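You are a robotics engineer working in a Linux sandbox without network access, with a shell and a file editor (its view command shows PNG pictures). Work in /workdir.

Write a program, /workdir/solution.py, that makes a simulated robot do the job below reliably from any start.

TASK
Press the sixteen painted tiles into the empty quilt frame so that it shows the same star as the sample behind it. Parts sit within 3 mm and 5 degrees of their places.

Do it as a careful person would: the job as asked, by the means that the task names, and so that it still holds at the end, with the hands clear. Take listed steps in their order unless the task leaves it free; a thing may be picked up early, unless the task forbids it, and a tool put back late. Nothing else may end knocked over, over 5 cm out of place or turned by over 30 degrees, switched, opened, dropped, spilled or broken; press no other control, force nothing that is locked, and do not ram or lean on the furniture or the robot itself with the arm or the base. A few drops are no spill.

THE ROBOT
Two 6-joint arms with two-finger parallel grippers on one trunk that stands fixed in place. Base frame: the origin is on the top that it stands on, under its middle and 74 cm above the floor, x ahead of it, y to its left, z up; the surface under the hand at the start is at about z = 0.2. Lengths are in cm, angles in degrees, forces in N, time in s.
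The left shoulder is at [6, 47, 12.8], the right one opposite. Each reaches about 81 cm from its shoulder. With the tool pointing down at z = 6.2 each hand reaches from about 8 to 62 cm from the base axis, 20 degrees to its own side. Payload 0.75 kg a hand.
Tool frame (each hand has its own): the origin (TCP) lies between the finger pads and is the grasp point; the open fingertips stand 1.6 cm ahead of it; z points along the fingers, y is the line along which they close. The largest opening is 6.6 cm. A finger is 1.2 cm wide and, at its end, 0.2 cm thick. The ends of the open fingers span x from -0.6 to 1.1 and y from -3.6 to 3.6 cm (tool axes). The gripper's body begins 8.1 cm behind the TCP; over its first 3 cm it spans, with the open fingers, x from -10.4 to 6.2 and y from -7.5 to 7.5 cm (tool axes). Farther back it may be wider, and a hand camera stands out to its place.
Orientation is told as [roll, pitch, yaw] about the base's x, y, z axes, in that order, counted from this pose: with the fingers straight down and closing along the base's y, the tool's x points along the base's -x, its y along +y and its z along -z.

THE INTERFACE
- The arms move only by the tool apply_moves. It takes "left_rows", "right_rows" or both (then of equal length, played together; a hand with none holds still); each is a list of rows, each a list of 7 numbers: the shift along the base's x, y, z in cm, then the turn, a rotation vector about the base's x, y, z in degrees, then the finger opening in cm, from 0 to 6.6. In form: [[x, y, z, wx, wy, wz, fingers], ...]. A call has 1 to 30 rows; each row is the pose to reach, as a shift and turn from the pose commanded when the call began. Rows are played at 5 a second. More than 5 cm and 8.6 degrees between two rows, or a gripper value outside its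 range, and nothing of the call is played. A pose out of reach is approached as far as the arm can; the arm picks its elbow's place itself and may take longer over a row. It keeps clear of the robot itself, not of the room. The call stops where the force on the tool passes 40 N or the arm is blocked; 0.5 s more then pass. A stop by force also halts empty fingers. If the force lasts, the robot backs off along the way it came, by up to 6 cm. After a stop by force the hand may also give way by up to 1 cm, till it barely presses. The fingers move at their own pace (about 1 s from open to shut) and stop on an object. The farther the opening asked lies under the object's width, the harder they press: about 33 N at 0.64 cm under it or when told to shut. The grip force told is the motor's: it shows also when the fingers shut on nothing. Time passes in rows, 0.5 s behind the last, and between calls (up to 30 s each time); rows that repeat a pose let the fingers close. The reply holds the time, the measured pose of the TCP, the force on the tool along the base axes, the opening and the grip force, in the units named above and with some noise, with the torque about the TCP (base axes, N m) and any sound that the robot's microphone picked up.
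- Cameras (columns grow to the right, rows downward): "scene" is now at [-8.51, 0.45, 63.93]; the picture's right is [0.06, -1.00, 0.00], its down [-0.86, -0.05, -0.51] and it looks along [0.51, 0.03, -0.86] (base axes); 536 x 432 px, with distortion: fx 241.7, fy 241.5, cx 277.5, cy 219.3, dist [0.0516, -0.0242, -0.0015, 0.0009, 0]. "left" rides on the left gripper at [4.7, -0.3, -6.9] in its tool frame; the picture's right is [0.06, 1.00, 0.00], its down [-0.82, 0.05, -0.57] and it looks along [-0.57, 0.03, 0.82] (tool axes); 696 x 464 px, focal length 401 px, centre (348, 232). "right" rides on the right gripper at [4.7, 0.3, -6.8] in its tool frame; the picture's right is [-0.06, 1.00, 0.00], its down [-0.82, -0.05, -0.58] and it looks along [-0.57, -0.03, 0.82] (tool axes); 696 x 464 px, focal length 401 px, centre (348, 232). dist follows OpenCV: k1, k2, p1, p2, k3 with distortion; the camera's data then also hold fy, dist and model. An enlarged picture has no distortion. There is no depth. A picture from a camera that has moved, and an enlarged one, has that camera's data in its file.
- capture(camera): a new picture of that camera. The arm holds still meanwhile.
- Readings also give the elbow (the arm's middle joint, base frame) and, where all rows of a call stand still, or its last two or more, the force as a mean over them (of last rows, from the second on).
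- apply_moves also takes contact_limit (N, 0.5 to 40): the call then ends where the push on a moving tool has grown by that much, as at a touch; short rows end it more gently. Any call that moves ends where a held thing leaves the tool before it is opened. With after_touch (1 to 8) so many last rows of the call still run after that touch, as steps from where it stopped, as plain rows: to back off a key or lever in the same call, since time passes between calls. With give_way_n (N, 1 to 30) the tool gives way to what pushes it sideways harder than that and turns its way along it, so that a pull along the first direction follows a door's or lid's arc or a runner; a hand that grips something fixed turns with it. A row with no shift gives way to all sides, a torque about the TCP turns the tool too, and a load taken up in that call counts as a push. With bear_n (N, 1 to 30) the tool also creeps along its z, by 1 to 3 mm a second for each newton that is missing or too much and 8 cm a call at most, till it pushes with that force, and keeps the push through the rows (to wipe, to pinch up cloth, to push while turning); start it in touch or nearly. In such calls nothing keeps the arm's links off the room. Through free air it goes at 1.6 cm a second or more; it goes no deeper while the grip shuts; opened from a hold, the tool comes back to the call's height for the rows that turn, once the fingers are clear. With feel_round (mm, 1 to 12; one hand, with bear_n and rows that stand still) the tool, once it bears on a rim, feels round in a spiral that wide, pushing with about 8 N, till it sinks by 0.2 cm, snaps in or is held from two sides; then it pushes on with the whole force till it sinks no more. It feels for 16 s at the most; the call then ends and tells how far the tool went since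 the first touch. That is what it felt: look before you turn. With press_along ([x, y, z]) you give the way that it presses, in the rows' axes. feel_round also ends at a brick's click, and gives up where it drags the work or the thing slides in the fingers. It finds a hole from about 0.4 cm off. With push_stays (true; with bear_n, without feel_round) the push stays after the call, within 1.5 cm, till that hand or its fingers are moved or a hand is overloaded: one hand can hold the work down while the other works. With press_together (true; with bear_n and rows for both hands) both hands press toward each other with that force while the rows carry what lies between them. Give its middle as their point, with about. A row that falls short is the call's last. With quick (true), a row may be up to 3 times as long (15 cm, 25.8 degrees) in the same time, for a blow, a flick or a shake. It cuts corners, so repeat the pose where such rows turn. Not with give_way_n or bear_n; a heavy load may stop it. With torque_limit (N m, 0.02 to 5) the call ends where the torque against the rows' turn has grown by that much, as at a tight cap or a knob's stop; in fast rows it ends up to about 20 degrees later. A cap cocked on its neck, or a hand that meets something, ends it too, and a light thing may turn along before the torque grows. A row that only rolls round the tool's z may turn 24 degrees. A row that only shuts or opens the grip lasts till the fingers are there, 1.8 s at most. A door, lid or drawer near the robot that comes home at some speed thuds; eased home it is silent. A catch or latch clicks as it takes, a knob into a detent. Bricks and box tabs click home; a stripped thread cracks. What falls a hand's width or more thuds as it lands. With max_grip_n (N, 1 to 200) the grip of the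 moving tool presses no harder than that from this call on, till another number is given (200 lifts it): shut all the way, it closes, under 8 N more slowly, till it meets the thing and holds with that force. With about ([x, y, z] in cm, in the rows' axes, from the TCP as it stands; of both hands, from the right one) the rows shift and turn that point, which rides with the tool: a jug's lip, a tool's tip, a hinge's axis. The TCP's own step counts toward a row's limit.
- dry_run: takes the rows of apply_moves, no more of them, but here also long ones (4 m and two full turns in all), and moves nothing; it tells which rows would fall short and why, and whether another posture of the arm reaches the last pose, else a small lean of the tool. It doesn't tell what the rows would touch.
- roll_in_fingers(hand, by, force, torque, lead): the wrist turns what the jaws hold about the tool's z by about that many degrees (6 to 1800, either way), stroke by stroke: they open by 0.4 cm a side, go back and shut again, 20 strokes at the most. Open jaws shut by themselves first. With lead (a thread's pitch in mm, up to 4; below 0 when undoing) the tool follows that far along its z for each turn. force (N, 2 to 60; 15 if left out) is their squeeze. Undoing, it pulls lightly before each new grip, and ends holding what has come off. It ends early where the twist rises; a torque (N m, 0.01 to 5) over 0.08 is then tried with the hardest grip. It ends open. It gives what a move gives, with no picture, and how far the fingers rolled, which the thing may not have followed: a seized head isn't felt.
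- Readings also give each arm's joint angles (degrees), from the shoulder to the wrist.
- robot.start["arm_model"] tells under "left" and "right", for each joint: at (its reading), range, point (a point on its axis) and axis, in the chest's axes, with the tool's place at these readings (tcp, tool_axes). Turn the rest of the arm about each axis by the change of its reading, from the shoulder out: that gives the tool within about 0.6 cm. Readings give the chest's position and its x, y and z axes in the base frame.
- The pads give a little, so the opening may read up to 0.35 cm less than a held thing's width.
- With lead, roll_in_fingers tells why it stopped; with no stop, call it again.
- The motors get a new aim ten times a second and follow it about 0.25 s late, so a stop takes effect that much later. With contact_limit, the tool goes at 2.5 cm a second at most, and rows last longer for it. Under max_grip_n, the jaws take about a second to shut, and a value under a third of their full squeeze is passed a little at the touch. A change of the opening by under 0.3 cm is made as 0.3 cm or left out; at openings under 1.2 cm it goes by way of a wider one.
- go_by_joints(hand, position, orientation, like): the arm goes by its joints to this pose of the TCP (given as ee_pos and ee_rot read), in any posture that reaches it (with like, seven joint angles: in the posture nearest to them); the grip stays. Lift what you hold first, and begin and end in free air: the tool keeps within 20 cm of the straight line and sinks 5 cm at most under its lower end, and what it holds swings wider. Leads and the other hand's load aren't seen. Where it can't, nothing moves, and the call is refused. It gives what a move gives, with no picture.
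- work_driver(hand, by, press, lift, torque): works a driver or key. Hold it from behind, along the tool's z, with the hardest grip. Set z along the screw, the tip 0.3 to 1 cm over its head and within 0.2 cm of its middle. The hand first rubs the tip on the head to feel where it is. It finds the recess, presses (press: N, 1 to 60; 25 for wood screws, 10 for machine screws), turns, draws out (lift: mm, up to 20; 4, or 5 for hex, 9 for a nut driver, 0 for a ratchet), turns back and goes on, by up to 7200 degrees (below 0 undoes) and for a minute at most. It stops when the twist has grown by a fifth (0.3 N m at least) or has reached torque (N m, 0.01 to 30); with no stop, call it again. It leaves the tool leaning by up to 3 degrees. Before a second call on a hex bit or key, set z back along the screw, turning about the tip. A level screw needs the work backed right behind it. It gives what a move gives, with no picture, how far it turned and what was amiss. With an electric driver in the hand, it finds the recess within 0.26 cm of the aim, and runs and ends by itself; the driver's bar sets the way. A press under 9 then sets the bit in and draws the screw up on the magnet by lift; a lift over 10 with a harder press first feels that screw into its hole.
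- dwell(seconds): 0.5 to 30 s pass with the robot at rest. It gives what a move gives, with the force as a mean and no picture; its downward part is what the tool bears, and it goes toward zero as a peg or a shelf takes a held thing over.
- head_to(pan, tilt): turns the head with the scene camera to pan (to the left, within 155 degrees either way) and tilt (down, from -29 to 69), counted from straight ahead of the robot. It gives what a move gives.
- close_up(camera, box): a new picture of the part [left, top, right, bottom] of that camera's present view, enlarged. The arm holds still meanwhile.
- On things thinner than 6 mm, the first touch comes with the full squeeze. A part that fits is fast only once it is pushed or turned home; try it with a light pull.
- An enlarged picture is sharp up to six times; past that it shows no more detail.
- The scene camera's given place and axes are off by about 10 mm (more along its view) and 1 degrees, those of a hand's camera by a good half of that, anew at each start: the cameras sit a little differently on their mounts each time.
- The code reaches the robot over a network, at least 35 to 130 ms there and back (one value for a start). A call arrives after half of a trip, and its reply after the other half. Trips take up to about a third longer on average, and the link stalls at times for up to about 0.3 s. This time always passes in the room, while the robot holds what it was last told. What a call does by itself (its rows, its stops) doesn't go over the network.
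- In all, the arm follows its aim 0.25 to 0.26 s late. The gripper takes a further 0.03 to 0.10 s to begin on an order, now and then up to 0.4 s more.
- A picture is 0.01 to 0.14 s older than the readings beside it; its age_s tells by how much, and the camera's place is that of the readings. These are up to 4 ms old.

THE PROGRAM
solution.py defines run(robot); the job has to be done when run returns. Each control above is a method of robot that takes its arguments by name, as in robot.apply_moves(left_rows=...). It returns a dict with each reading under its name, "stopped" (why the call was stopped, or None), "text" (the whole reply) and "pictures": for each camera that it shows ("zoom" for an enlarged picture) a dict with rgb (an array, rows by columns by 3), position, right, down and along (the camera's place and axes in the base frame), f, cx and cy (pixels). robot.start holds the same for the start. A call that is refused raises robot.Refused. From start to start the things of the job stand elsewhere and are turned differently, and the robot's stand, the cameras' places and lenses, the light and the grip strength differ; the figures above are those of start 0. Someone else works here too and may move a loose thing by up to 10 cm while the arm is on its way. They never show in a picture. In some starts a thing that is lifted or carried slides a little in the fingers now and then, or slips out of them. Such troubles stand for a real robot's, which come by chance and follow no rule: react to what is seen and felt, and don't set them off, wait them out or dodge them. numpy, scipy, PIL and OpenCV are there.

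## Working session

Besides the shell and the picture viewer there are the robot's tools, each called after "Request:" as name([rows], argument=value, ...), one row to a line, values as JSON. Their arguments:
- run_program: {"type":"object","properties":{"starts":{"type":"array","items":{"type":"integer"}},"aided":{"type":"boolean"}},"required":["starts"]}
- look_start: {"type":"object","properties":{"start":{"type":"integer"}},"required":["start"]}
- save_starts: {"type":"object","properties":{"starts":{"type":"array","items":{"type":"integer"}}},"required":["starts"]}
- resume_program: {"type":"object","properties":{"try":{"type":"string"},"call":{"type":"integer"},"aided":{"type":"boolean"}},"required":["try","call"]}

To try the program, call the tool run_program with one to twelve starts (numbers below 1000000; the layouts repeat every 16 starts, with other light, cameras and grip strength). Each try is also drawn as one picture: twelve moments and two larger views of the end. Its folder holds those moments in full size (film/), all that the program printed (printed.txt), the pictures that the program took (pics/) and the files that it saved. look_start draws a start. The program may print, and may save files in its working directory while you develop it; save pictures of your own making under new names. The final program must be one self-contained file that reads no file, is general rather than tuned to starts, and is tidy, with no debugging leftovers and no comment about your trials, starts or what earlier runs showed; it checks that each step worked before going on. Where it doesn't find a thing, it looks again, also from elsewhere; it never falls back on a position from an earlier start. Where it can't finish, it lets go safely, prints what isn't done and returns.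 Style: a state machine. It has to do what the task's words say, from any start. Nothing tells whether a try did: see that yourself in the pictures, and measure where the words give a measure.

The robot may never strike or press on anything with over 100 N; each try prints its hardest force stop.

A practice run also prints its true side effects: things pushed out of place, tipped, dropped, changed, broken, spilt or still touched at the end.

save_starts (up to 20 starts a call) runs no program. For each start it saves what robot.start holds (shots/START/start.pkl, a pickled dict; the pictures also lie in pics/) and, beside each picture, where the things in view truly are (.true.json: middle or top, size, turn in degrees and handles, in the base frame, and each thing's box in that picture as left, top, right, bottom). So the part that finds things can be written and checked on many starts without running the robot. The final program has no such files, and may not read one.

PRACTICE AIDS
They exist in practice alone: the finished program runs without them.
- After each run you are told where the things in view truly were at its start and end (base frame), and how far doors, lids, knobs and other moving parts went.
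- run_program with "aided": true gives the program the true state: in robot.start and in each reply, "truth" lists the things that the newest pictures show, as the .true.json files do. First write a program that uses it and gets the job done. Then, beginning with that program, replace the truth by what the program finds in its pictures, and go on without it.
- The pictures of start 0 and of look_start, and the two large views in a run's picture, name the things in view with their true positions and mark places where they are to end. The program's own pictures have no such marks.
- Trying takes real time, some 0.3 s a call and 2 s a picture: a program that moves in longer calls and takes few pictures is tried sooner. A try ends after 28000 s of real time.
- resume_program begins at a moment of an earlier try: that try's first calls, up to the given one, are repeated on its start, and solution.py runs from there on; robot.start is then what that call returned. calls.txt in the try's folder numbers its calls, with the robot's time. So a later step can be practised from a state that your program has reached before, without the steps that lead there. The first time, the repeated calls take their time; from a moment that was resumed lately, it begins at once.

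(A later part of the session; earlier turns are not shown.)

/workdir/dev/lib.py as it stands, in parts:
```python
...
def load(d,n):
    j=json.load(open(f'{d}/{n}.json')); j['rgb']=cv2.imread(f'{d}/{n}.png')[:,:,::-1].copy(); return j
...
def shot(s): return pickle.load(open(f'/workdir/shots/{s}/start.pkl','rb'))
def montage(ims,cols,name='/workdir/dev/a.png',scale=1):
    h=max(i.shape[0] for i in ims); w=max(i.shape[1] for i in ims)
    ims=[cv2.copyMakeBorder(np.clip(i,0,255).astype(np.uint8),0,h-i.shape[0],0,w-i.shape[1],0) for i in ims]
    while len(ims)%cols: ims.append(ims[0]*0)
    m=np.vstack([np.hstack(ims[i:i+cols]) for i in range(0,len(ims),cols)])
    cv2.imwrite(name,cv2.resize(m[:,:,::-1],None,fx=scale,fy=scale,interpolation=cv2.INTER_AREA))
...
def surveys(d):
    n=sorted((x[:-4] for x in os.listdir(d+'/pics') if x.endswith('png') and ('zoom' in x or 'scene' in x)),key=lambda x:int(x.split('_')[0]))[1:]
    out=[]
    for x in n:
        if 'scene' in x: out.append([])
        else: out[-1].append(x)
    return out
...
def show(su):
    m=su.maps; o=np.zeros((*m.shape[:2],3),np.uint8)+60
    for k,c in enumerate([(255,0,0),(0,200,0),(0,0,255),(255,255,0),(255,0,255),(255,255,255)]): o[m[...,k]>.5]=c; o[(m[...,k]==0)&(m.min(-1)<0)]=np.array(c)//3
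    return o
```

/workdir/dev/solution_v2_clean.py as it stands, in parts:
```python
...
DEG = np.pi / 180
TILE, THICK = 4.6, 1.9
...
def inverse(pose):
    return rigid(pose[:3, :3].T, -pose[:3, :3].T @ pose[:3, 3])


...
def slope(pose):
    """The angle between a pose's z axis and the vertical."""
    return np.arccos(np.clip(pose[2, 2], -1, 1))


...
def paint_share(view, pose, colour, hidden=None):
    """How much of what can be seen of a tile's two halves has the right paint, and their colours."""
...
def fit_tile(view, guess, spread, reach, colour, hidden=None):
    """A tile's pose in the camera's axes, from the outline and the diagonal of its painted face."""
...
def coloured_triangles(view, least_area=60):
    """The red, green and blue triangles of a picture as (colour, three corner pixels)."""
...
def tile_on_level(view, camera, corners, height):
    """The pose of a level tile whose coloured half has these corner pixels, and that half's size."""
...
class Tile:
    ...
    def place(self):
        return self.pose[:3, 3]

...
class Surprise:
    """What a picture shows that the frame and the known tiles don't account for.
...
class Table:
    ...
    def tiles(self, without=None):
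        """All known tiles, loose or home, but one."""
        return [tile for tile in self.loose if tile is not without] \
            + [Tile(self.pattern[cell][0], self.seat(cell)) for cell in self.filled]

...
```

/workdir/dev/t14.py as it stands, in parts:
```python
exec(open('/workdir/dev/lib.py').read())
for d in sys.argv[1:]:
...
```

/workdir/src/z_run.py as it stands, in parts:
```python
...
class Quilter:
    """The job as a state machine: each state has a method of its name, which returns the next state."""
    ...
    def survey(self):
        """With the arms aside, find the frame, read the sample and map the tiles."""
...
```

Request:
run_program(starts=[201,202,203,204,205,206,207,208,209,210,211,212])

```text
start 201: the program ran to its end; ended at 1438 s after 699 calls; force stops 0; side effects: none; picture: runs/019_start201/film.png
truly, at the start (base frame, cm): green and cream tile middle [15.2, 7.0, 1.0], turned -117.0 degrees; green and cream tile middle [16.9, -28.9, 1.0], turned -76.0 degrees; green and cream tile middle [49.9, 28.2, 1.0], turned 104.0 degrees; green and cream tile middle [35.4, 25.3, 1.0], turned -91.0 degrees; red and cream tile middle [25.6, -33.2, 1.0], turned -30.0 degrees; red and cream tile middle [40.4, -21.6, 1.0], turned -52.0 degrees; red and cream tile middle [20.0, 25.1, 1.0], turned -110.0 degrees; red and cream tile middle [27.6, 21.9, 1.0], turned 170.0 degrees; red and cream tile middle [32.0, 33.6, 1.0], turned -85.0 degrees; red and cream tile middle [42.2, 15.4, 1.0], turned 44.0 degrees; red and cream tile middle [39.7, -40.1, 1.0], turned 168.0 degrees; red and cream tile middle [31.9, -18.2, 1.0], turned -88.0 degrees; blue and yellow tile middle [33.3, -30.6, 1.0], turned 95.0 degrees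; blue and yellow tile middle [13.0, 33.3, 1.0], turned -122.0 degrees; blue and yellow tile middle [49.8, -25.0, 1.0], turned -129.0 degrees; blue and yellow tile middle [14.5, -20.0, 1.0], turned 91.0 degrees
truly, at the end (base frame, cm): green and cream tile middle [26.5, -11.5, 1.9], turned 0.0 degrees; green and cream tile middle [45.6, -11.5, 1.9], turned 90.0 degrees; green and cream tile middle [45.6, 7.5, 1.9], turned 180.0 degrees; green and cream tile middle [26.5, 7.5, 1.9], turned -90.0 degrees; red and cream tile middle [26.5, -5.2, 1.9], turned 90.0 degrees; red and cream tile middle [45.6, -5.2, 1.9], turned 0.0 degrees; red and cream tile middle [39.2, 7.5, 1.9], turned 90.0 degrees; red and cream tile middle [45.6, 1.1, 1.9], turned -90.0 degrees; red and cream tile middle [32.8, 7.5, 1.9], turned 0.0 degrees; red and cream tile middle [26.5, 1.1, 1.9], turned 180.0 degrees; red and cream tile middle [39.2, -11.5, 1.9], turned 180.0 degrees; red and cream tile middle [32.8, -11.5, 1.9], turned -90.0 degrees; blue and yellow tile middle [33.3, -30.6, 1.0], turned 95.0 degrees; blue and yellow tile middle [39.2, 1.1, 1.9], turned 90.0 degrees; blue and yellow tile middle [32.8, -5.2, 1.9], turned -90.0 degrees; blue and yellow tile middle [39.2, -5.2, 1.9], turned 0.0 degrees
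Not done: no tile is home in row 3 column 2 (counted from the far left).

start 202: the program ran to its end; ended at 969 s after 555 calls; force stops 1, the hardest at 40 N; side effects: none; picture: runs/019_start202/film.png
truly, at the start (base frame, cm): green and cream tile middle [19.0, 1.2, 1.0], turned 154.0 degrees; green and cream tile middle [17.3, -36.5, 1.0], turned -88.0 degrees; green and cream tile middle [49.0, 19.2, 1.0], turned 106.0 degrees; green and cream tile middle [32.6, 15.4, 1.0], turned -91.0 degrees; red and cream tile middle [24.0, -42.9, 1.0], turned -14.0 degrees; red and cream tile middle [46.1, -32.7, 1.0], turned 29.0 degrees; red and cream tile middle [21.1, 16.4, 1.0], turned -67.0 degrees; red and cream tile middle [26.5, 4.5, 1.0], turned -163.0 degrees; red and cream tile middle [32.8, 24.1, 1.0], turned -111.0 degrees; red and cream tile middle [45.5, 11.2, 1.0], turned -98.0 degrees; red and cream tile middle [40.1, -49.9, 1.0], turned 157.0 degrees; red and cream tile middle [34.4, -33.5, 1.0], turned -52.0 degrees; blue and yellow tile middle [33.8, -42.6, 1.0], turned 101.0 degrees; blue and yellow tile middle [11.7, 18.3, 1.0], turned -75.0 degrees; blue and yellow tile middle [47.8, -42.3, 1.0], turned -95.0 degrees; blue and yellow tile middle [14.2, -28.4, 1.0], turned 108.0 degrees
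truly, at the end (base frame, cm): green and cream tile middle [26.5, -21.6, 1.9], turned 0.0 degrees; green and cream tile middle [45.6, -21.5, 1.9], turned 90.0 degrees; green and cream tile middle [26.4, -2.5, 1.9], turned -90.0 degrees; green and cream tile middle [45.6, -2.4, 1.9], turned 180.0 degrees; red and cream tile middle [32.8, -21.5, 1.9], turned -90.0 degrees; red and cream tile middle [26.5, -15.2, 1.9], turned 90.0 degrees; red and cream tile middle [32.8, -2.4, 1.9], turned 0.0 degrees; red and cream tile middle [39.2, -21.6, 1.9], turned 180.0 degrees; red and cream tile middle [39.1, -2.4, 1.9], turned 90.0 degrees; red and cream tile middle [26.4, -8.8, 1.9], turned 180.0 degrees; red and cream tile middle [45.6, -8.8, 1.9], turned -90.0 degrees; red and cream tile middle [45.6, -15.2, 1.9], turned 0.0 degrees; blue and yellow tile middle [39.2, -15.2, 1.9], turned 0.0 degrees; blue and yellow tile middle [32.8, -8.8, 1.9], turned 180.0 degrees; blue and yellow tile middle [32.8, -15.2, 1.9], turned -90.0 degrees; blue and yellow tile middle [39.2, -8.8, 1.9], turned 90.0 degrees
All sixteen tiles are home and match the sample.

start 203: the program ran to its end; ended at 870 s after 519 calls; force stops 0; side effects: none; picture: runs/019_start203/film.png
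truly, at the start (base frame, cm): green and cream tile middle [11.5, 7.0, 1.0], turned -68.0 degrees; green and cream tile middle [22.8, -39.0, 1.0], turned -106.0 degrees; green and cream tile middle [39.5, 26.4, 1.0], turned 91.0 degrees; green and cream tile middle [32.0, 25.8, 1.0], turned 76.0 degrees; red and cream tile middle [16.3, -31.1, 1.0], turned -14.0 degrees; red and cream tile middle [46.4, -23.0, 1.0], turned 143.0 degrees; red and cream tile middle [19.7, 20.7, 1.0], turned -72.0 degrees; red and cream tile middle [30.6, 15.3, 1.0], turned 175.0 degrees; red and cream tile middle [35.2, 37.6, 1.0], turned -105.0 degrees; red and cream tile middle [41.3, 17.3, 1.0], turned -106.0 degrees; red and cream tile middle [42.6, -42.0, 1.0], turned 140.0 degrees; red and cream tile middle [37.1, -21.3, 1.0], turned -97.0 degrees; blue and yellow tile middle [30.5, -30.1, 1.0], turned 76.0 degrees; blue and yellow tile middle [21.2, 39.7, 1.0], turned -118.0 degrees; blue and yellow tile middle [37.9, -28.5, 1.0], turned -63.0 degrees; blue and yellow tile middle [15.9, -21.5, 1.0], turned 55.0 degrees
truly, at the end (base frame, cm): green and cream tile middle [26.4, -11.6, 1.9], turned 0.0 degrees; green and cream tile middle [45.6, -11.6, 1.9], turned 90.0 degrees; green and cream tile middle [26.4, 7.5, 1.9], turned -90.0 degrees; green and cream tile middle [45.6, 7.6, 1.9], turned 180.0 degrees; red and cream tile middle [45.6, -5.2, 1.9], turned 0.0 degrees; red and cream tile middle [26.4, -5.2, 1.9], turned 90.0 degrees; red and cream tile middle [32.8, 7.5, 1.9], turned 0.0 degrees; red and cream tile middle [39.2, 7.5, 1.9], turned 90.0 degrees; red and cream tile middle [26.5, 1.1, 1.9], turned 180.0 degrees; red and cream tile middle [45.6, 1.1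, 1.9], turned -90.0 degrees; red and cream tile middle [39.2, -11.5, 1.9], turned 180.0 degrees; red and cream tile middle [32.8, -11.5, 1.9], turned -90.0 degrees; blue and yellow tile middle [39.2, -5.2, 1.9], turned 0.0 degrees; blue and yellow tile middle [39.2, 1.1, 1.9], turned 90.0 degrees; blue and yellow tile middle [32.8, -5.2, 1.9], turned -90.0 degrees; blue and yellow tile middle [32.8, 1.2, 1.9], turned 180.0 degrees
All sixteen tiles are home and match the sample.

start 204: the program ran to its end; ended at 919 s after 527 calls; force stops 0; side effects: none; picture: runs/019_start204/film.png
truly, at the start (base frame, cm): green and cream tile middle [13.7, 24.8, 1.0], turned -69.0 degrees; green and cream tile middle [14.6, -34.9, 1.0], turned -71.0 degrees; green and cream tile middle [44.4, 25.8, 1.0], turned -58.0 degrees; green and cream tile middle [34.9, 31.6, 1.0], turned -128.0 degrees; red and cream tile middle [12.1, -20.1, 1.0], turned -27.0 degrees; red and cream tile middle [39.2, -16.4, 1.0], turned -18.0 degrees; red and cream tile middle [24.3, 31.8, 1.0], turned -110.0 degrees; red and cream tile middle [23.7, 19.6, 1.0], turned 158.0 degrees; red and cream tile middle [32.2, 42.1, 1.0], turned -86.0 degrees; red and cream tile middle [33.6, 23.8, 1.0], turned -104.0 degrees; red and cream tile middle [20.9, -26.9, 1.0], turned 180.0 degrees; red and cream tile middle [26.7, -13.3, 1.0], turned -86.0 degrees; blue and yellow tile middle [28.1, -20.4, 1.0], turned 89.0 degrees; blue and yellow tile middle [20.0, 42.4, 1.0], turned -61.0 degrees; blue and yellow tile middle [31.5, -28.1, 1.0], turned -151.0 degrees; blue and yellow tile middle [12.4, -11.8, 1.0], turned 111.0 degrees
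truly, at the end (base frame, cm): green and cream tile middle [21.4, -6.5, 1.9], turned 0.0 degrees; green and cream tile middle [40.6, -6.5, 1.9], turned 90.0 degrees; green and cream tile middle [21.4, 12.6, 1.9], turned -90.0 degrees; green and cream tile middle [40.6, 12.5, 1.9], turned -180.0 degrees; red and cream tile middle [21.5, -0.2, 1.9], turned 90.0 degrees; red and cream tile middle [34.2, -6.5, 1.9], turned -180.0 degrees; red and cream tile middle [34.2, 12.5, 1.9], turned 90.0 degrees; red and cream tile middle [40.6, 6.2, 1.9], turned -90.0 degrees; red and cream tile middle [27.8, 12.6, 1.9], turned 0.0 degrees; red and cream tile middle [21.4, 6.2, 1.9], turned -180.0 degrees; red and cream tile middle [40.6, -0.2, 1.9], turned 0.0 degrees; red and cream tile middle [27.8, -6.5, 1.9], turned -90.0 degrees; blue and yellow tile middle [27.8, 6.2, 1.9], turned 180.0 degrees; blue and yellow tile middle [34.2, 6.2, 1.9], turned 90.0 degrees; blue and yellow tile middle [34.2, -0.2, 1.9], turned 0.0 degrees; blue and yellow tile middle [27.8, -0.2, 1.9], turned -90.0 degrees
All sixteen tiles are home and match the sample.

start 205: the program ran to its end; ended at 933 s after 539 calls; force stops 0; side effects: none; picture: runs/019_start205/film.png
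truly, at the start (base frame, cm): green and cream tile middle [16.8, 8.5, 1.0], turned -70.0 degrees; green and cream tile middle [15.9, -35.6, 1.0], turned -28.0 degrees; green and cream tile middle [47.3, 27.8, 1.0], turned 120.0 degrees; green and cream tile middle [38.5, 28.4, 1.0], turned -93.0 degrees; red and cream tile middle [16.3, -17.8, 1.0], turned -26.0 degrees; red and cream tile middle [48.6, -21.0, 1.0], turned -2.0 degrees; red and cream tile middle [25.4, 26.6, 1.0], turned -30.0 degrees; red and cream tile middle [27.5, 18.0, 1.0], turned 151.0 degrees; red and cream tile middle [39.6, 38.8, 1.0], turned -147.0 degrees; red and cream tile middle [43.0, 15.0, 1.0], turned -90.0 degrees; red and cream tile middle [40.3, -43.2, 1.0], turned 102.0 degrees; red and cream tile middle [41.3, -19.7, 1.0], turned -94.0 degrees; blue and yellow tile middle [27.2, -32.6, 1.0], turned 81.0 degrees; blue and yellow tile middle [14.1, 35.2, 1.0], turned -62.0 degrees; blue and yellow tile middle [38.7, -33.0, 1.0], turned -73.0 degrees; blue and yellow tile middle [29.3, -22.9, 1.0], turned 105.0 degrees
truly, at the end (base frame, cm): green and cream tile middle [26.4, -11.5, 1.9], turned 0.0 degrees; green and cream tile middle [45.6, -11.5, 1.9], turned 90.0 degrees; green and cream tile middle [45.6, 7.5, 1.9], turned 180.0 degrees; green and cream tile middle [26.5, 7.5, 1.9], turned -90.0 degrees; red and cream tile middle [32.8, -11.5, 1.9], turned -90.0 degrees; red and cream tile middle [45.6, -5.2, 1.9], turned 0.0 degrees; red and cream tile middle [39.2, 7.5, 1.9], turned 90.0 degrees; red and cream tile middle [45.6, 1.2, 1.9], turned -90.0 degrees; red and cream tile middle [32.9, 7.5, 1.9], turned 0.0 degrees; red and cream tile middle [26.4,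 1.2, 1.9], turned -180.0 degrees; red and cream tile middle [26.5, -5.2, 1.9], turned 90.0 degrees; red and cream tile middle [39.2, -11.5, 1.9], turned 180.0 degrees; blue and yellow tile middle [32.8, 1.2, 1.9], turned 180.0 degrees; blue and yellow tile middle [39.2, 1.1, 1.9], turned 90.0 degrees; blue and yellow tile middle [39.2, -5.2, 1.9], turned 0.0 degrees; blue and yellow tile middle [32.8, -5.2, 1.9], turned -90.0 degrees
All sixteen tiles are home and match the sample.

start 206: the program ran to its end; ended at 1034 s after 597 calls; force stops 0; side effects: none; picture: runs/019_start206/film.png
truly, at the start (base frame, cm): green and cream tile middle [11.7, 21.0, 1.0], turned -121.0 degrees; green and cream tile middle [9.0, -32.3, 1.0], turned 174.0 degrees; green and cream tile middle [35.4, 33.2, 1.0], turned 93.0 degrees; green and cream tile middle [21.5, 22.9, 1.0], turned -87.0 degrees; red and cream tile middle [12.6, -22.4, 1.0], turned -16.0 degrees; red and cream tile middle [43.1, -19.1, 1.0], turned 20.0 degrees; red and cream tile middle [12.7, 31.7, 1.0], turned -110.0 degrees; red and cream tile middle [28.1, 24.2, 1.0], turned -180.0 degrees; red and cream tile middle [34.7, 42.1, 1.0], turned -107.0 degrees; red and cream tile middle [38.5, 22.9, 1.0], turned -104.0 degrees; red and cream tile middle [22.4, -34.1, 1.0], turned 137.0 degrees; red and cream tile middle [30.8, -17.3, 1.0], turned -70.0 degrees; blue and yellow tile middle [28.1, -25.9, 1.0], turned 96.0 degrees; blue and yellow tile middle [21.4, 36.1, 1.0], turned -81.0 degrees; blue and yellow tile middle [39.4, -29.2, 1.0], turned -56.0 degrees; blue and yellow tile middle [10.4, -6.4, 1.0], turned 95.0 degrees
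truly, at the end (base frame, cm): green and cream tile middle [40.6, 12.6, 1.9], turned -180.0 degrees; green and cream tile middle [40.6, -6.5, 1.9], turned 90.0 degrees; green and cream tile middle [21.4, -6.6, 1.9], turned 0.0 degrees; green and cream tile middle [21.5, 12.5, 1.9], turned -90.0 degrees; red and cream tile middle [40.6, -0.2, 1.9], turned 0.0 degrees; red and cream tile middle [21.5, -0.2, 1.9], turned 90.0 degrees; red and cream tile middle [21.4, 6.2, 1.9], turned -180.0 degrees; red and cream tile middle [40.6, 6.2, 1.9], turned -90.0 degrees; red and cream tile middle [34.2, 12.5, 1.9], turned 90.0 degrees; red and cream tile middle [27.8, 12.5, 1.9], turned 0.0 degrees; red and cream tile middle [27.8, -6.6, 1.9], turned -90.0 degrees; red and cream tile middle [34.2, -6.5, 1.9], turned 180.0 degrees; blue and yellow tile middle [34.2, -0.2, 1.9], turned 0.0 degrees; blue and yellow tile middle [34.2, 6.2, 1.9], turned 90.0 degrees; blue and yellow tile middle [27.8, -0.2, 1.9], turned -90.0 degrees; blue and yellow tile middle [27.8, 6.2, 1.9], turned 180.0 degrees
All sixteen tiles are home and match the sample.

start 207: the program ran to its end; ended at 949 s after 534 calls; force stops 0; side effects: none; picture: runs/019_start207/film.png
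truly, at the start (base frame, cm): green and cream tile middle [14.5, 16.0, 1.0], turned -98.0 degrees; green and cream tile middle [16.9, -28.8, 1.0], turned -124.0 degrees; green and cream tile middle [41.1, 30.5, 1.0], turned 80.0 degrees; green and cream tile middle [33.8, 28.0, 1.0], turned -85.0 degrees; red and cream tile middle [25.4, -31.4, 1.0], turned 2.0 degrees; red and cream tile middle [45.5, -21.5, 1.0], turned 29.0 degrees; red and cream tile middle [24.3, 25.7, 1.0], turned -111.0 degrees; red and cream tile middle [32.2, 16.9, 1.0], turned 112.0 degrees; red and cream tile middle [37.5, 37.8, 1.0], turned 20.0 degrees; red and cream tile middle [44.3, 17.7, 1.0], turned -127.0 degrees; red and cream tile middle [43.0, -42.2, 1.0], turned -156.0 degrees; red and cream tile middle [33.0, -22.4, 1.0], turned -120.0 degrees; blue and yellow tile middle [31.9, -33.2, 1.0], turned 99.0 degrees; blue and yellow tile middle [16.9, 31.7, 1.0], turned 168.0 degrees; blue and yellow tile middle [53.6, -28.1, 1.0], turned 118.0 degrees; blue and yellow tile middle [14.2, -13.9, 1.0], turned 96.0 degrees
truly, at the end (base frame, cm): green and cream tile middle [45.6, 7.5, 1.9], turned -180.0 degrees; green and cream tile middle [45.6, -11.5, 1.9], turned 90.0 degrees; green and cream tile middle [26.5, 7.5, 1.9], turned -90.0 degrees; green and cream tile middle [26.5, -11.6, 1.9], turned 0.0 degrees; red and cream tile middle [32.8, -11.5, 1.9], turned -90.0 degrees; red and cream tile middle [26.5, -5.2, 1.9], turned 90.0 degrees; red and cream tile middle [32.8, 7.5, 1.9], turned 0.0 degrees; red and cream tile middle [26.4, 1.1, 1.9], turned 180.0 degrees; red and cream tile middle [45.6, 1.2, 1.9], turned -90.0 degrees; red and cream tile middle [39.2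, 7.5, 1.9], turned 90.0 degrees; red and cream tile middle [39.2, -11.5, 1.9], turned 180.0 degrees; red and cream tile middle [45.6, -5.2, 1.9], turned 0.0 degrees; blue and yellow tile middle [32.8, -5.2, 1.9], turned -90.0 degrees; blue and yellow tile middle [32.8, 1.2, 1.9], turned 180.0 degrees; blue and yellow tile middle [39.2, 1.2, 1.9], turned 90.0 degrees; blue and yellow tile middle [39.2, -5.2, 1.9], turned 0.0 degrees
All sixteen tiles are home and match the sample.

start 208: the program ran to its end; ended at 925 s after 540 calls; force stops 0; side effects: none; picture: runs/019_start208/film.png
truly, at the start (base frame, cm): green and cream tile middle [15.5, 12.4, 1.0], turned -68.0 degrees; green and cream tile middle [25.3, -36.3, 1.0], turned -96.0 degrees; green and cream tile middle [41.4, 32.9, 1.0], turned 66.0 degrees; green and cream tile middle [32.0, 31.7, 1.0], turned -90.0 degrees; red and cream tile middle [22.6, -25.7, 1.0], turned -41.0 degrees; red and cream tile middle [41.3, -18.5, 1.0], turned -17.0 degrees; red and cream tile middle [20.1, 27.7, 1.0], turned -114.0 degrees; red and cream tile middle [28.8, 19.3, 1.0], turned -170.0 degrees; red and cream tile middle [35.7, 43.4, 1.0], turned -62.0 degrees; red and cream tile middle [46.3, 23.5, 1.0], turned 143.0 degrees; red and cream tile middle [42.4, -33.7, 1.0], turned 178.0 degrees; red and cream tile middle [32.7, -18.9, 1.0], turned 164.0 degrees; blue and yellow tile middle [33.9, -28.9, 1.0], turned 84.0 degrees; blue and yellow tile middle [28.2, 39.7, 1.0], turned -81.0 degrees; blue and yellow tile middle [49.7, -23.0, 1.0], turned -56.0 degrees; blue and yellow tile middle [20.5, -15.8, 1.0], turned 50.0 degrees
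truly, at the end (base frame, cm): green and cream tile middle [26.5, -6.6, 1.9], turned 0.0 degrees; green and cream tile middle [45.6, -6.5, 1.9], turned 90.0 degrees; green and cream tile middle [26.5, 12.5, 1.9], turned -90.0 degrees; green and cream tile middle [45.6, 12.5, 1.9], turned 180.0 degrees; red and cream tile middle [32.8, -6.5, 1.9], turned -90.0 degrees; red and cream tile middle [45.6, -0.2, 1.9], turned 0.0 degrees; red and cream tile middle [32.9, 12.5, 1.9], turned 0.0 degrees; red and cream tile middle [26.5, 6.1, 1.9], turned 180.0 degrees; red and cream tile middle [45.6, 6.1, 1.9], turned -90.0 degrees; red and cream tile middle [39.2, 12.5, 1.9], turned 90.0 degrees; red and cream tile middle [39.2, -6.5, 1.9], turned 180.0 degrees; red and cream tile middle [26.5, -0.2, 1.9], turned 90.0 degrees; blue and yellow tile middle [39.2, -0.2, 1.9], turned 0.0 degrees; blue and yellow tile middle [39.2, 6.1, 1.9], turned 90.0 degrees; blue and yellow tile middle [32.8, -0.2, 1.9], turned -90.0 degrees; blue and yellow tile middle [32.9, 6.2, 1.9], turned 180.0 degrees
All sixteen tiles are home and match the sample.

start 209: the program ran to its end; ended at 942 s after 591 calls; force stops 0; side effects: none; picture: runs/019_start209/film.png
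truly, at the start (base frame, cm): green and cream tile middle [17.9, 23.8, 1.0], turned -99.0 degrees; green and cream tile middle [9.4, -32.5, 1.0], turned -118.0 degrees; green and cream tile middle [46.4, 27.1, 1.0], turned 97.0 degrees; green and cream tile middle [26.1, 31.0, 1.0], turned 91.0 degrees; red and cream tile middle [20.0, -30.4, 1.0], turned -17.0 degrees; red and cream tile middle [45.7, -14.9, 1.0], turned 32.0 degrees; red and cream tile middle [19.5, 32.0, 1.0], turned -84.0 degrees; red and cream tile middle [26.8, 23.3, 1.0], turned -175.0 degrees; red and cream tile middle [34.2, 31.0, 1.0], turned 79.0 degrees; red and cream tile middle [34.9, 22.7, 1.0], turned -100.0 degrees; red and cream tile middle [33.6, -36.5, 1.0], turned 161.0 degrees; red and cream tile middle [34.9, -17.6, 1.0], turned 44.0 degrees; blue and yellow tile middle [27.6, -29.5, 1.0], turned 92.0 degrees; blue and yellow tile middle [33.4, 44.7, 1.0], turned -126.0 degrees; blue and yellow tile middle [42.1, -26.2, 1.0], turned -105.0 degrees; blue and yellow tile middle [19.1, -15.8, 1.0], turned 72.0 degrees
truly, at the end (base frame, cm): green and cream tile middle [40.6, 12.5, 1.9], turned 180.0 degrees; green and cream tile middle [40.6, -6.6, 1.9], turned 90.0 degrees; green and cream tile middle [55.5, 24.6, 1.0], turned 98.0 degrees; green and cream tile middle [21.5, 12.5, 1.9], turned -90.0 degrees; red and cream tile middle [34.2, -6.6, 1.9], turned 180.0 degrees; red and cream tile middle [27.8, -6.5, 1.9], turned -90.0 degrees; red and cream tile middle [27.8, 12.5, 1.9], turned 0.0 degrees; red and cream tile middle [40.6, 6.2, 1.9], turned -90.0 degrees; red and cream tile middle [34.2, 12.5, 1.9], turned 90.0 degrees; red and cream tile middle [21.5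, 6.1, 1.9], turned -180.0 degrees; red and cream tile middle [21.5, -0.2, 1.9], turned 90.0 degrees; red and cream tile middle [40.6, -0.2, 1.9], turned 0.0 degrees; blue and yellow tile middle [27.8, -0.2, 1.9], turned -90.0 degrees; blue and yellow tile middle [34.2, 6.2, 1.9], turned 90.0 degrees; blue and yellow tile middle [34.2, -0.2, 1.9], turned 0.0 degrees; blue and yellow tile middle [27.8, 6.2, 1.9], turned 180.0 degrees
Not done: no tile is home in row 4 column 4 (counted from the far left).

start 210: the program ran to its end; ended at 982 s after 539 calls; force stops 0; side effects: none; picture: runs/019_start210/film.png
truly, at the start (base frame, cm): green and cream tile middle [13.7, 10.6, 1.0], turned -143.0 degrees; green and cream tile middle [16.0, -27.7, 1.0], turned -179.0 degrees; green and cream tile middle [50.8, 23.3, 1.0], turned 104.0 degrees; green and cream tile middle [45.3, 31.0, 1.0], turned 71.0 degrees; red and cream tile middle [22.7, -33.9, 1.0], turned 177.0 degrees; red and cream tile middle [41.1, -22.0, 1.0], turned -1.0 degrees; red and cream tile middle [19.6, 27.6, 1.0], turned -74.0 degrees; red and cream tile middle [25.3, 15.8, 1.0], turned -171.0 degrees; red and cream tile middle [32.4, 28.9, 1.0], turned -97.0 degrees; red and cream tile middle [51.1, 14.0, 1.0], turned -132.0 degrees; red and cream tile middle [33.1, -42.1, 1.0], turned 168.0 degrees; red and cream tile middle [31.3, -22.5, 1.0], turned -90.0 degrees; blue and yellow tile middle [30.4, -33.9, 1.0], turned 66.0 degrees; blue and yellow tile middle [32.8, 37.0, 1.0], turned -80.0 degrees; blue and yellow tile middle [44.9, -31.7, 1.0], turned 109.0 degrees; blue and yellow tile middle [18.8, -17.9, 1.0], turned 48.0 degrees
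truly, at the end (base frame, cm): green and cream tile middle [45.6, -11.6, 1.9], turned 90.0 degrees; green and cream tile middle [26.4, -11.5, 1.9], turned 0.0 degrees; green and cream tile middle [26.5, 7.5, 1.9], turned -90.0 degrees; green and cream tile middle [45.6, 7.6, 1.9], turned 180.0 degrees; red and cream tile middle [45.6, -5.2, 1.9], turned 0.0 degrees; red and cream tile middle [32.8, -11.5, 1.9], turned -90.0 degrees; red and cream tile middle [39.2, 7.5, 1.9], turned 90.0 degrees; red and cream tile middle [32.8, 7.5, 1.9], turned 0.0 degrees; red and cream tile middle [45.5, 1.2, 1.9], turned -90.0 degrees; red and cream tile middle [26.5, 1.1, 1.9], turned 180.0 degrees; red and cream tile middle [39.2, -11.5, 1.9], turned 180.0 degrees; red and cream tile middle [26.4, -5.2, 1.9], turned 90.0 degrees; blue and yellow tile middle [32.8, -5.2, 1.9], turned -90.0 degrees; blue and yellow tile middle [39.2, 1.1, 1.9], turned 90.0 degrees; blue and yellow tile middle [39.2, -5.2, 1.9], turned 0.0 degrees; blue and yellow tile middle [32.8, 1.2, 1.9], turned 180.0 degrees
All sixteen tiles are home and match the sample.

start 211: the program ran to its end; ended at 913 s after 544 calls; force stops 0; side effects: none; picture: runs/019_start211/film.png
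truly, at the start (base frame, cm): green and cream tile middle [20.0, 20.0, 1.0], turned -87.0 degrees; green and cream tile middle [17.5, -38.0, 1.0], turned -127.0 degrees; green and cream tile middle [43.3, 27.1, 1.0], turned -5.0 degrees; green and cream tile middle [33.0, 27.2, 1.0], turned -90.0 degrees; red and cream tile middle [13.5, -29.8, 1.0], turned -9.0 degrees; red and cream tile middle [45.2, -18.6, 1.0], turned 4.0 degrees; red and cream tile middle [22.4, 26.7, 1.0], turned -97.0 degrees; red and cream tile middle [30.4, 17.7, 1.0], turned -156.0 degrees; red and cream tile middle [33.0, 37.3, 1.0], turned -118.0 degrees; red and cream tile middle [40.6, 18.2, 1.0], turned -167.0 degrees; red and cream tile middle [44.1, -40.3, 1.0], turned 141.0 degrees; red and cream tile middle [38.1, -22.5, 1.0], turned -88.0 degrees; blue and yellow tile middle [27.4, -31.5, 1.0], turned 93.0 degrees; blue and yellow tile middle [24.8, 36.4, 1.0], turned -73.0 degrees; blue and yellow tile middle [38.4, -30.4, 1.0], turned -59.0 degrees; blue and yellow tile middle [13.5, -20.3, 1.0], turned -62.0 degrees
truly, at the end (base frame, cm): green and cream tile middle [45.6, 7.6, 1.9], turned -180.0 degrees; green and cream tile middle [45.6, -11.6, 1.9], turned 91.0 degrees; green and cream tile middle [26.4, -11.6, 1.9], turned 0.0 degrees; green and cream tile middle [26.5, 7.5, 1.9], turned -90.0 degrees; red and cream tile middle [39.2, -11.5, 1.9], turned 180.0 degrees; red and cream tile middle [32.8, -11.5, 1.9], turned -90.0 degrees; red and cream tile middle [39.2, 7.6, 1.9], turned 90.0 degrees; red and cream tile middle [45.6, 1.1, 1.9], turned -90.0 degrees; red and cream tile middle [26.4, 1.1, 1.9], turned 180.0 degrees; red and cream tile middle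 [32.9, 7.5, 1.9], turned 0.0 degrees; red and cream tile middle [26.5, -5.2, 1.9], turned 90.0 degrees; red and cream tile middle [45.5, -5.2, 1.9], turned 0.0 degrees; blue and yellow tile middle [32.8, 1.2, 1.9], turned 180.0 degrees; blue and yellow tile middle [39.2, 1.1, 1.9], turned 90.0 degrees; blue and yellow tile middle [39.2, -5.2, 1.9], turned 0.0 degrees; blue and yellow tile middle [32.8, -5.2, 1.9], turned -90.0 degrees
All sixteen tiles are home and match the sample.

start 212: the program ran to its end; ended at 1175 s after 670 calls; force stops 0; side effects: none; picture: runs/019_start212/film.png
truly, at the start (base frame, cm): green and cream tile middle [12.7, 13.8, 1.0], turned -103.0 degrees; green and cream tile middle [14.3, -30.5, 1.0], turned -128.0 degrees; green and cream tile middle [43.9, 29.6, 1.0], turned 93.0 degrees; green and cream tile middle [26.1, 15.7, 1.0], turned -93.0 degrees; red and cream tile middle [24.9, -31.8, 1.0], turned 2.0 degrees; red and cream tile middle [41.2, -24.5, 1.0], turned 2.0 degrees; red and cream tile middle [30.3, 28.0, 1.0], turned -82.0 degrees; red and cream tile middle [33.9, 16.3, 1.0], turned -175.0 degrees; red and cream tile middle [46.7, 38.9, 1.0], turned 23.0 degrees; red and cream tile middle [42.7, 15.4, 1.0], turned -91.0 degrees; red and cream tile middle [35.3, -39.9, 1.0], turned -177.0 degrees; red and cream tile middle [19.3, -9.3, 1.0], turned -75.0 degrees; blue and yellow tile middle [33.2, -26.4, 1.0], turned 78.0 degrees; blue and yellow tile middle [23.3, 35.7, 1.0], turned -87.0 degrees; blue and yellow tile middle [49.8, -26.7, 1.0], turned -153.0 degrees; blue and yellow tile middle [17.4, -18.8, 1.0], turned 67.0 degrees
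truly, at the end (base frame, cm): green and cream tile middle [26.4, 7.5, 1.9], turned -90.0 degrees; green and cream tile middle [45.6, -11.6, 1.9], turned 90.0 degrees; green and cream tile middle [26.4, -11.6, 1.9], turned 0.0 degrees; green and cream tile middle [45.6, 7.5, 1.9], turned -180.0 degrees; red and cream tile middle [45.6, -5.2, 1.9], turned 0.0 degrees; red and cream tile middle [32.8, -11.6, 1.9], turned -90.0 degrees; red and cream tile middle [32.9, 7.5, 1.9], turned 0.0 degrees; red and cream tile middle [39.2, 7.5, 1.9], turned 90.0 degrees; red and cream tile middle [45.6, 1.1, 1.9], turned -90.0 degrees; red and cream tile middle [26.5, 1.1, 1.9], turned 180.0 degrees; red and cream tile middle [39.2, -11.5, 1.9], turned 180.0 degrees; red and cream tile middle [26.5, -5.2, 1.9], turned 90.0 degrees; blue and yellow tile middle [39.2, -5.2, 1.9], turned 0.0 degrees; blue and yellow tile middle [39.2, 1.1, 1.9], turned 90.0 degrees; blue and yellow tile middle [32.8, -5.2, 1.9], turned -90.0 degrees; blue and yellow tile middle [32.9, 1.2, 1.9], turned 180.0 degrees
All sixteen tiles are home and match the sample.
```

View /workdir/runs/019_start201/film.png

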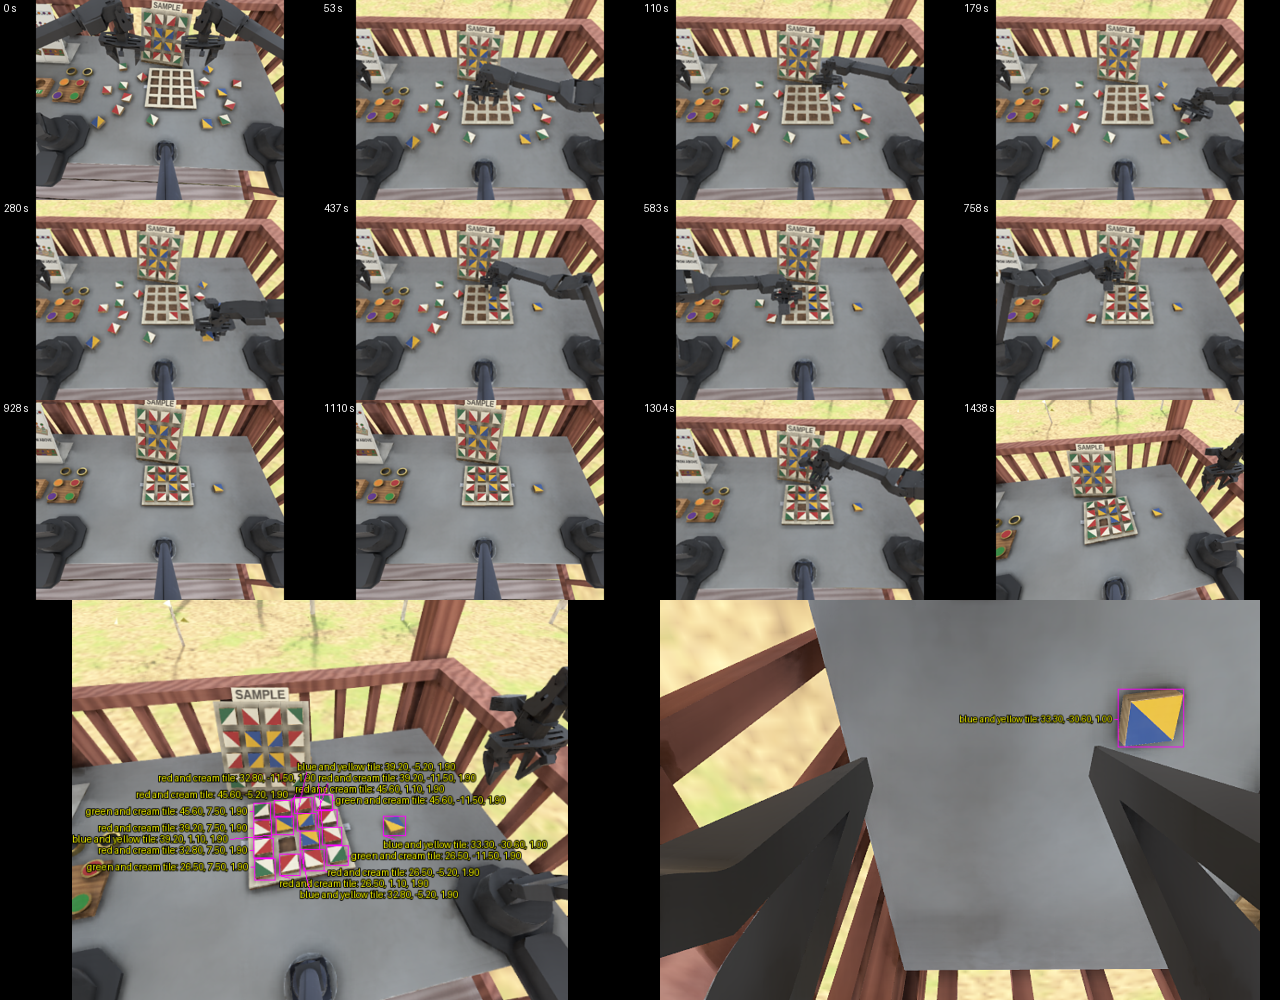

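```bash
cd /workdir; tail -150 runs/019_start201/calls.txt | cut -c1-110 | head -80; ls runs/019_start201/pics | grep png | tail -70 | tr '\n' ' '
```

```text
550 1022.1 s apply_moves
551 1023.5 s head_to
552 1023.6 s capture
553 1023.7 s close_up
554 1023.8 s close_up
555 1023.9 s close_up
556 1027.3 s apply_moves
557 1033.9 s apply_moves
558 1036.8 s apply_moves
559 1036.9 s capture
560 1044.2 s apply_moves
561 1044.3 s capture
562 1053.4 s apply_moves
563 1055.8 s apply_moves
564 1055.9 s capture
565 1065.0 s apply_moves
566 1066.4 s apply_moves
567 1067.6 s head_to
568 1067.7 s capture
569 1067.8 s close_up
570 1068.0 s close_up
571 1068.1 s close_up
572 1075.7 s apply_moves
573 1077.3 s apply_moves
574 1077.4 s capture
575 1086.5 s apply_moves
576 1088.1 s apply_moves
577 1093.6 s apply_moves
578 1093.7 s capture
579 1098.0 s apply_moves
580 1098.1 s capture
581 1106.2 s apply_moves
582 1108.4 s apply_moves
583 1109.6 s head_to
584 1109.7 s capture
585 1109.8 s close_up
586 1110.0 s close_up
587 1110.1 s close_up
588 1113.3 s apply_moves
589 1118.5 s apply_moves
590 1118.6 s capture
591 1125.9 s apply_moves
592 1132.5 s apply_moves
593 1133.9 s apply_moves
594 1134.0 s capture
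595 1143.1 s apply_moves
596 1144.5 s apply_moves
597 1151.1 s apply_moves
598 1153.9 s apply_moves
599 1154.0 s capture
600 1162.4 s apply_moves
601 1163.9 s apply_moves
602 1165.1 s head_to
603 1165.4 s capture
604 1165.5 s close_up
605 1165.6 s close_up
606 1165.8 s close_up
607 1172.5 s apply_moves
608 1172.6 s capture
609 1177.5 s apply_moves
610 1177.6 s capture
611 1182.0 s apply_moves
612 1182.2 s capture
613 1186.8 s apply_moves
614 1192.1 s apply_moves
615 1193.5 s head_to
616 1193.6 s capture
617 1193.7 s close_up
618 1193.8 s close_up
619 1194.0 s close_up
620 1197.5 s apply_moves
621 1203.7 s apply_moves
622 1203.8 s capture
623 1211.7 s apply_moves
624 1211.8 s capture
625 1220.2 s apply_moves
626 1221.7 s apply_moves
627 1226.7 s apply_moves
628 1226.8 s capture
629 1234.2 s apply_moves
588_zoom.png 589_zoom.png 591_right.png 594_left.png 597_right.png 599_right.png 603_scene.png 604_zoom.png 605_zoom.png 606_zoom.png 610_right.png 612_right.png 615_right.png 619_scene.png 620_zoom.png 621_zoom.png 622_zoom.png 625_right.png 629_left.png 631_left.png 635_scene.png 636_zoom.png 637_zoom.png 638_zoom.png 641_right.png 645_left.png 650_right.png 654_scene.png 655_zoom.png 656_zoom.png 657_zoom.png 659_right.png 661_right.png 663_right.png 667_scene.png 668_zoom.png 669_zoom.png 670_zoom.png 673_left.png 675_left.png 679_right.png 682_scene.png 683_zoom.png 684_zoom.png 685_zoom.png 688_right.png 692_right.png 697_left.png 701_right.png 706_scene.png 707_zoom.png 708_zoom.png 709_zoom.png 712_right.png 715_left.png 717_left.png 720_scene.png 721_zoom.png 722_zoom.png 723_zoom.png 726_right.png 730_left.png 733_right.png 737_scene.png 738_zoom.png 739_zoom.png 740_zoom.png 743_left.png 746_left.png 750_right.png 
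```

```bash
cd /workdir; cat > dev/t15.py <<'EOF'
exec(open('/workdir/dev/lib.py').read())
class Fake:
    class Refused(Exception): pass
    def __init__(s,d):
        s.d=d; s.start=shot(100); s.S=surveys(d); s.k=-1
        s.scenes=sorted((x[:-4] for x in os.listdir(d+'/pics') if x.endswith('scene.png')),key=lambda x:int(x.split('_')[0]))[1:]
    def head_to(s,**k): s.k+=1; s.z=list(s.S[s.k])
    def capture(s,camera): return {'pictures':{'scene':load(s.d+'/pics',s.scenes[s.k])}}
    def close_up(s,**k): return {'pictures':{'zoom':load(s.d+'/pics',s.z.pop(0))}}
def replay(d):
    q=Quilter(Fake(d)); q.park=lambda *a:None
    old=q.map_tiles
    def mt(views,camera): q.views,q.cam=views,camera; old(views,camera)
    q.map_tiles=mt
    return q
def report(q):
    T=q.table
    print(' loose',len(T.loose),' '.join(f'{str(x.colour)[0]}({x.place[0]:.0f},{x.place[1]:.0f}|{x.support:.2f})' for x in T.loose),'strays',[x[:2,3] for x in T.strays])
EOF
cat > /tmp/a.py <<'EOF'
exec(open('/workdir/dev/t15.py').read())
q=replay('runs/019_start201'); q.survey(); report(q)
ims=[v.rgb for v in q.views]
for v in q.views:
    for c,corn in coloured_triangles(v):
        if c=='blue':
            pose,size=tile_on_level(v,q.cam,corn,THICK); 
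            spread = np.array([1 * DEG, 1 * DEG, 8 * DEG, 0.5, 0.5, 0.1])
            f=[fit_tile(v, inverse(q.cam) @ pose, spread * (lean, lean, 1, 1, 1, 1), 0.7, c) for lean in (1,15)]
            print(pose[:3,3],round(size,2),[(round(x.support,2),round(slope(q.cam@x.pose)/DEG)) for x in f],paint_share(v,inverse(q.cam)@pose,c))
    print()
ims+=[show(Surprise(v,q.cam,q.table.frame,q.table.tiles(),np.zeros(v.rgb.shape[:2]))) for v in q.views]
montage(ims,3,scale=.8)
EOF
python3 /tmp/a.py
```

```text
 loose 13 r(20,25|0.96) r(31,34|0.95) g(35,26|0.95) b(12,33|0.95) r(39,-40|0.95) g(15,7|0.94) g(49,29|0.93) g(17,-29|0.93) r(32,-18|0.93) r(25,-33|0.89) r(42,16|0.88) r(40,-21|0.83) r(27,22|0.74) strays []
[ 14.16 -20.     1.9 ] 4.16 [(0.0, 0), (0.0, 0)] (np.float64(0.0), [array([ 95.16, 131.69, 210.44], dtype=float32), None])
[ 49.43 -24.52   1.9 ] 3.97 [(0.0, 0), (0.0, 0)] (np.float64(0.0), [array([103.86, 142.14, 226.18], dtype=float32), None])

[12.42 33.53  1.9 ] 4.22 [(np.float64(0.95), 0), (np.float64(0.95), 1)] (np.float64(1.0), [array([ 84.  , 118.71, 195.01], dtype=float32), array([255.  , 236.91,  87.97], dtype=float32)])

[ 14.21 -19.94   1.9 ] 4.15 [(0.0, 0), (0.0, 0)] (np.float64(0.0), [array([ 94.95, 131.  , 209.35], dtype=float32), None])
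[ 33.01 -30.5    1.9 ] 4.19 [(0.0, 0), (0.0, 0)] (np.float64(0.0), [array([101.75, 139.13, 222.86], dtype=float32), None])
[ 49.48 -24.51   1.9 ] 3.97 [(0.0, 0), (0.0, 0)] (np.float64(0.0), [array([103.19, 141.16, 225.07], dtype=float32), None])
```

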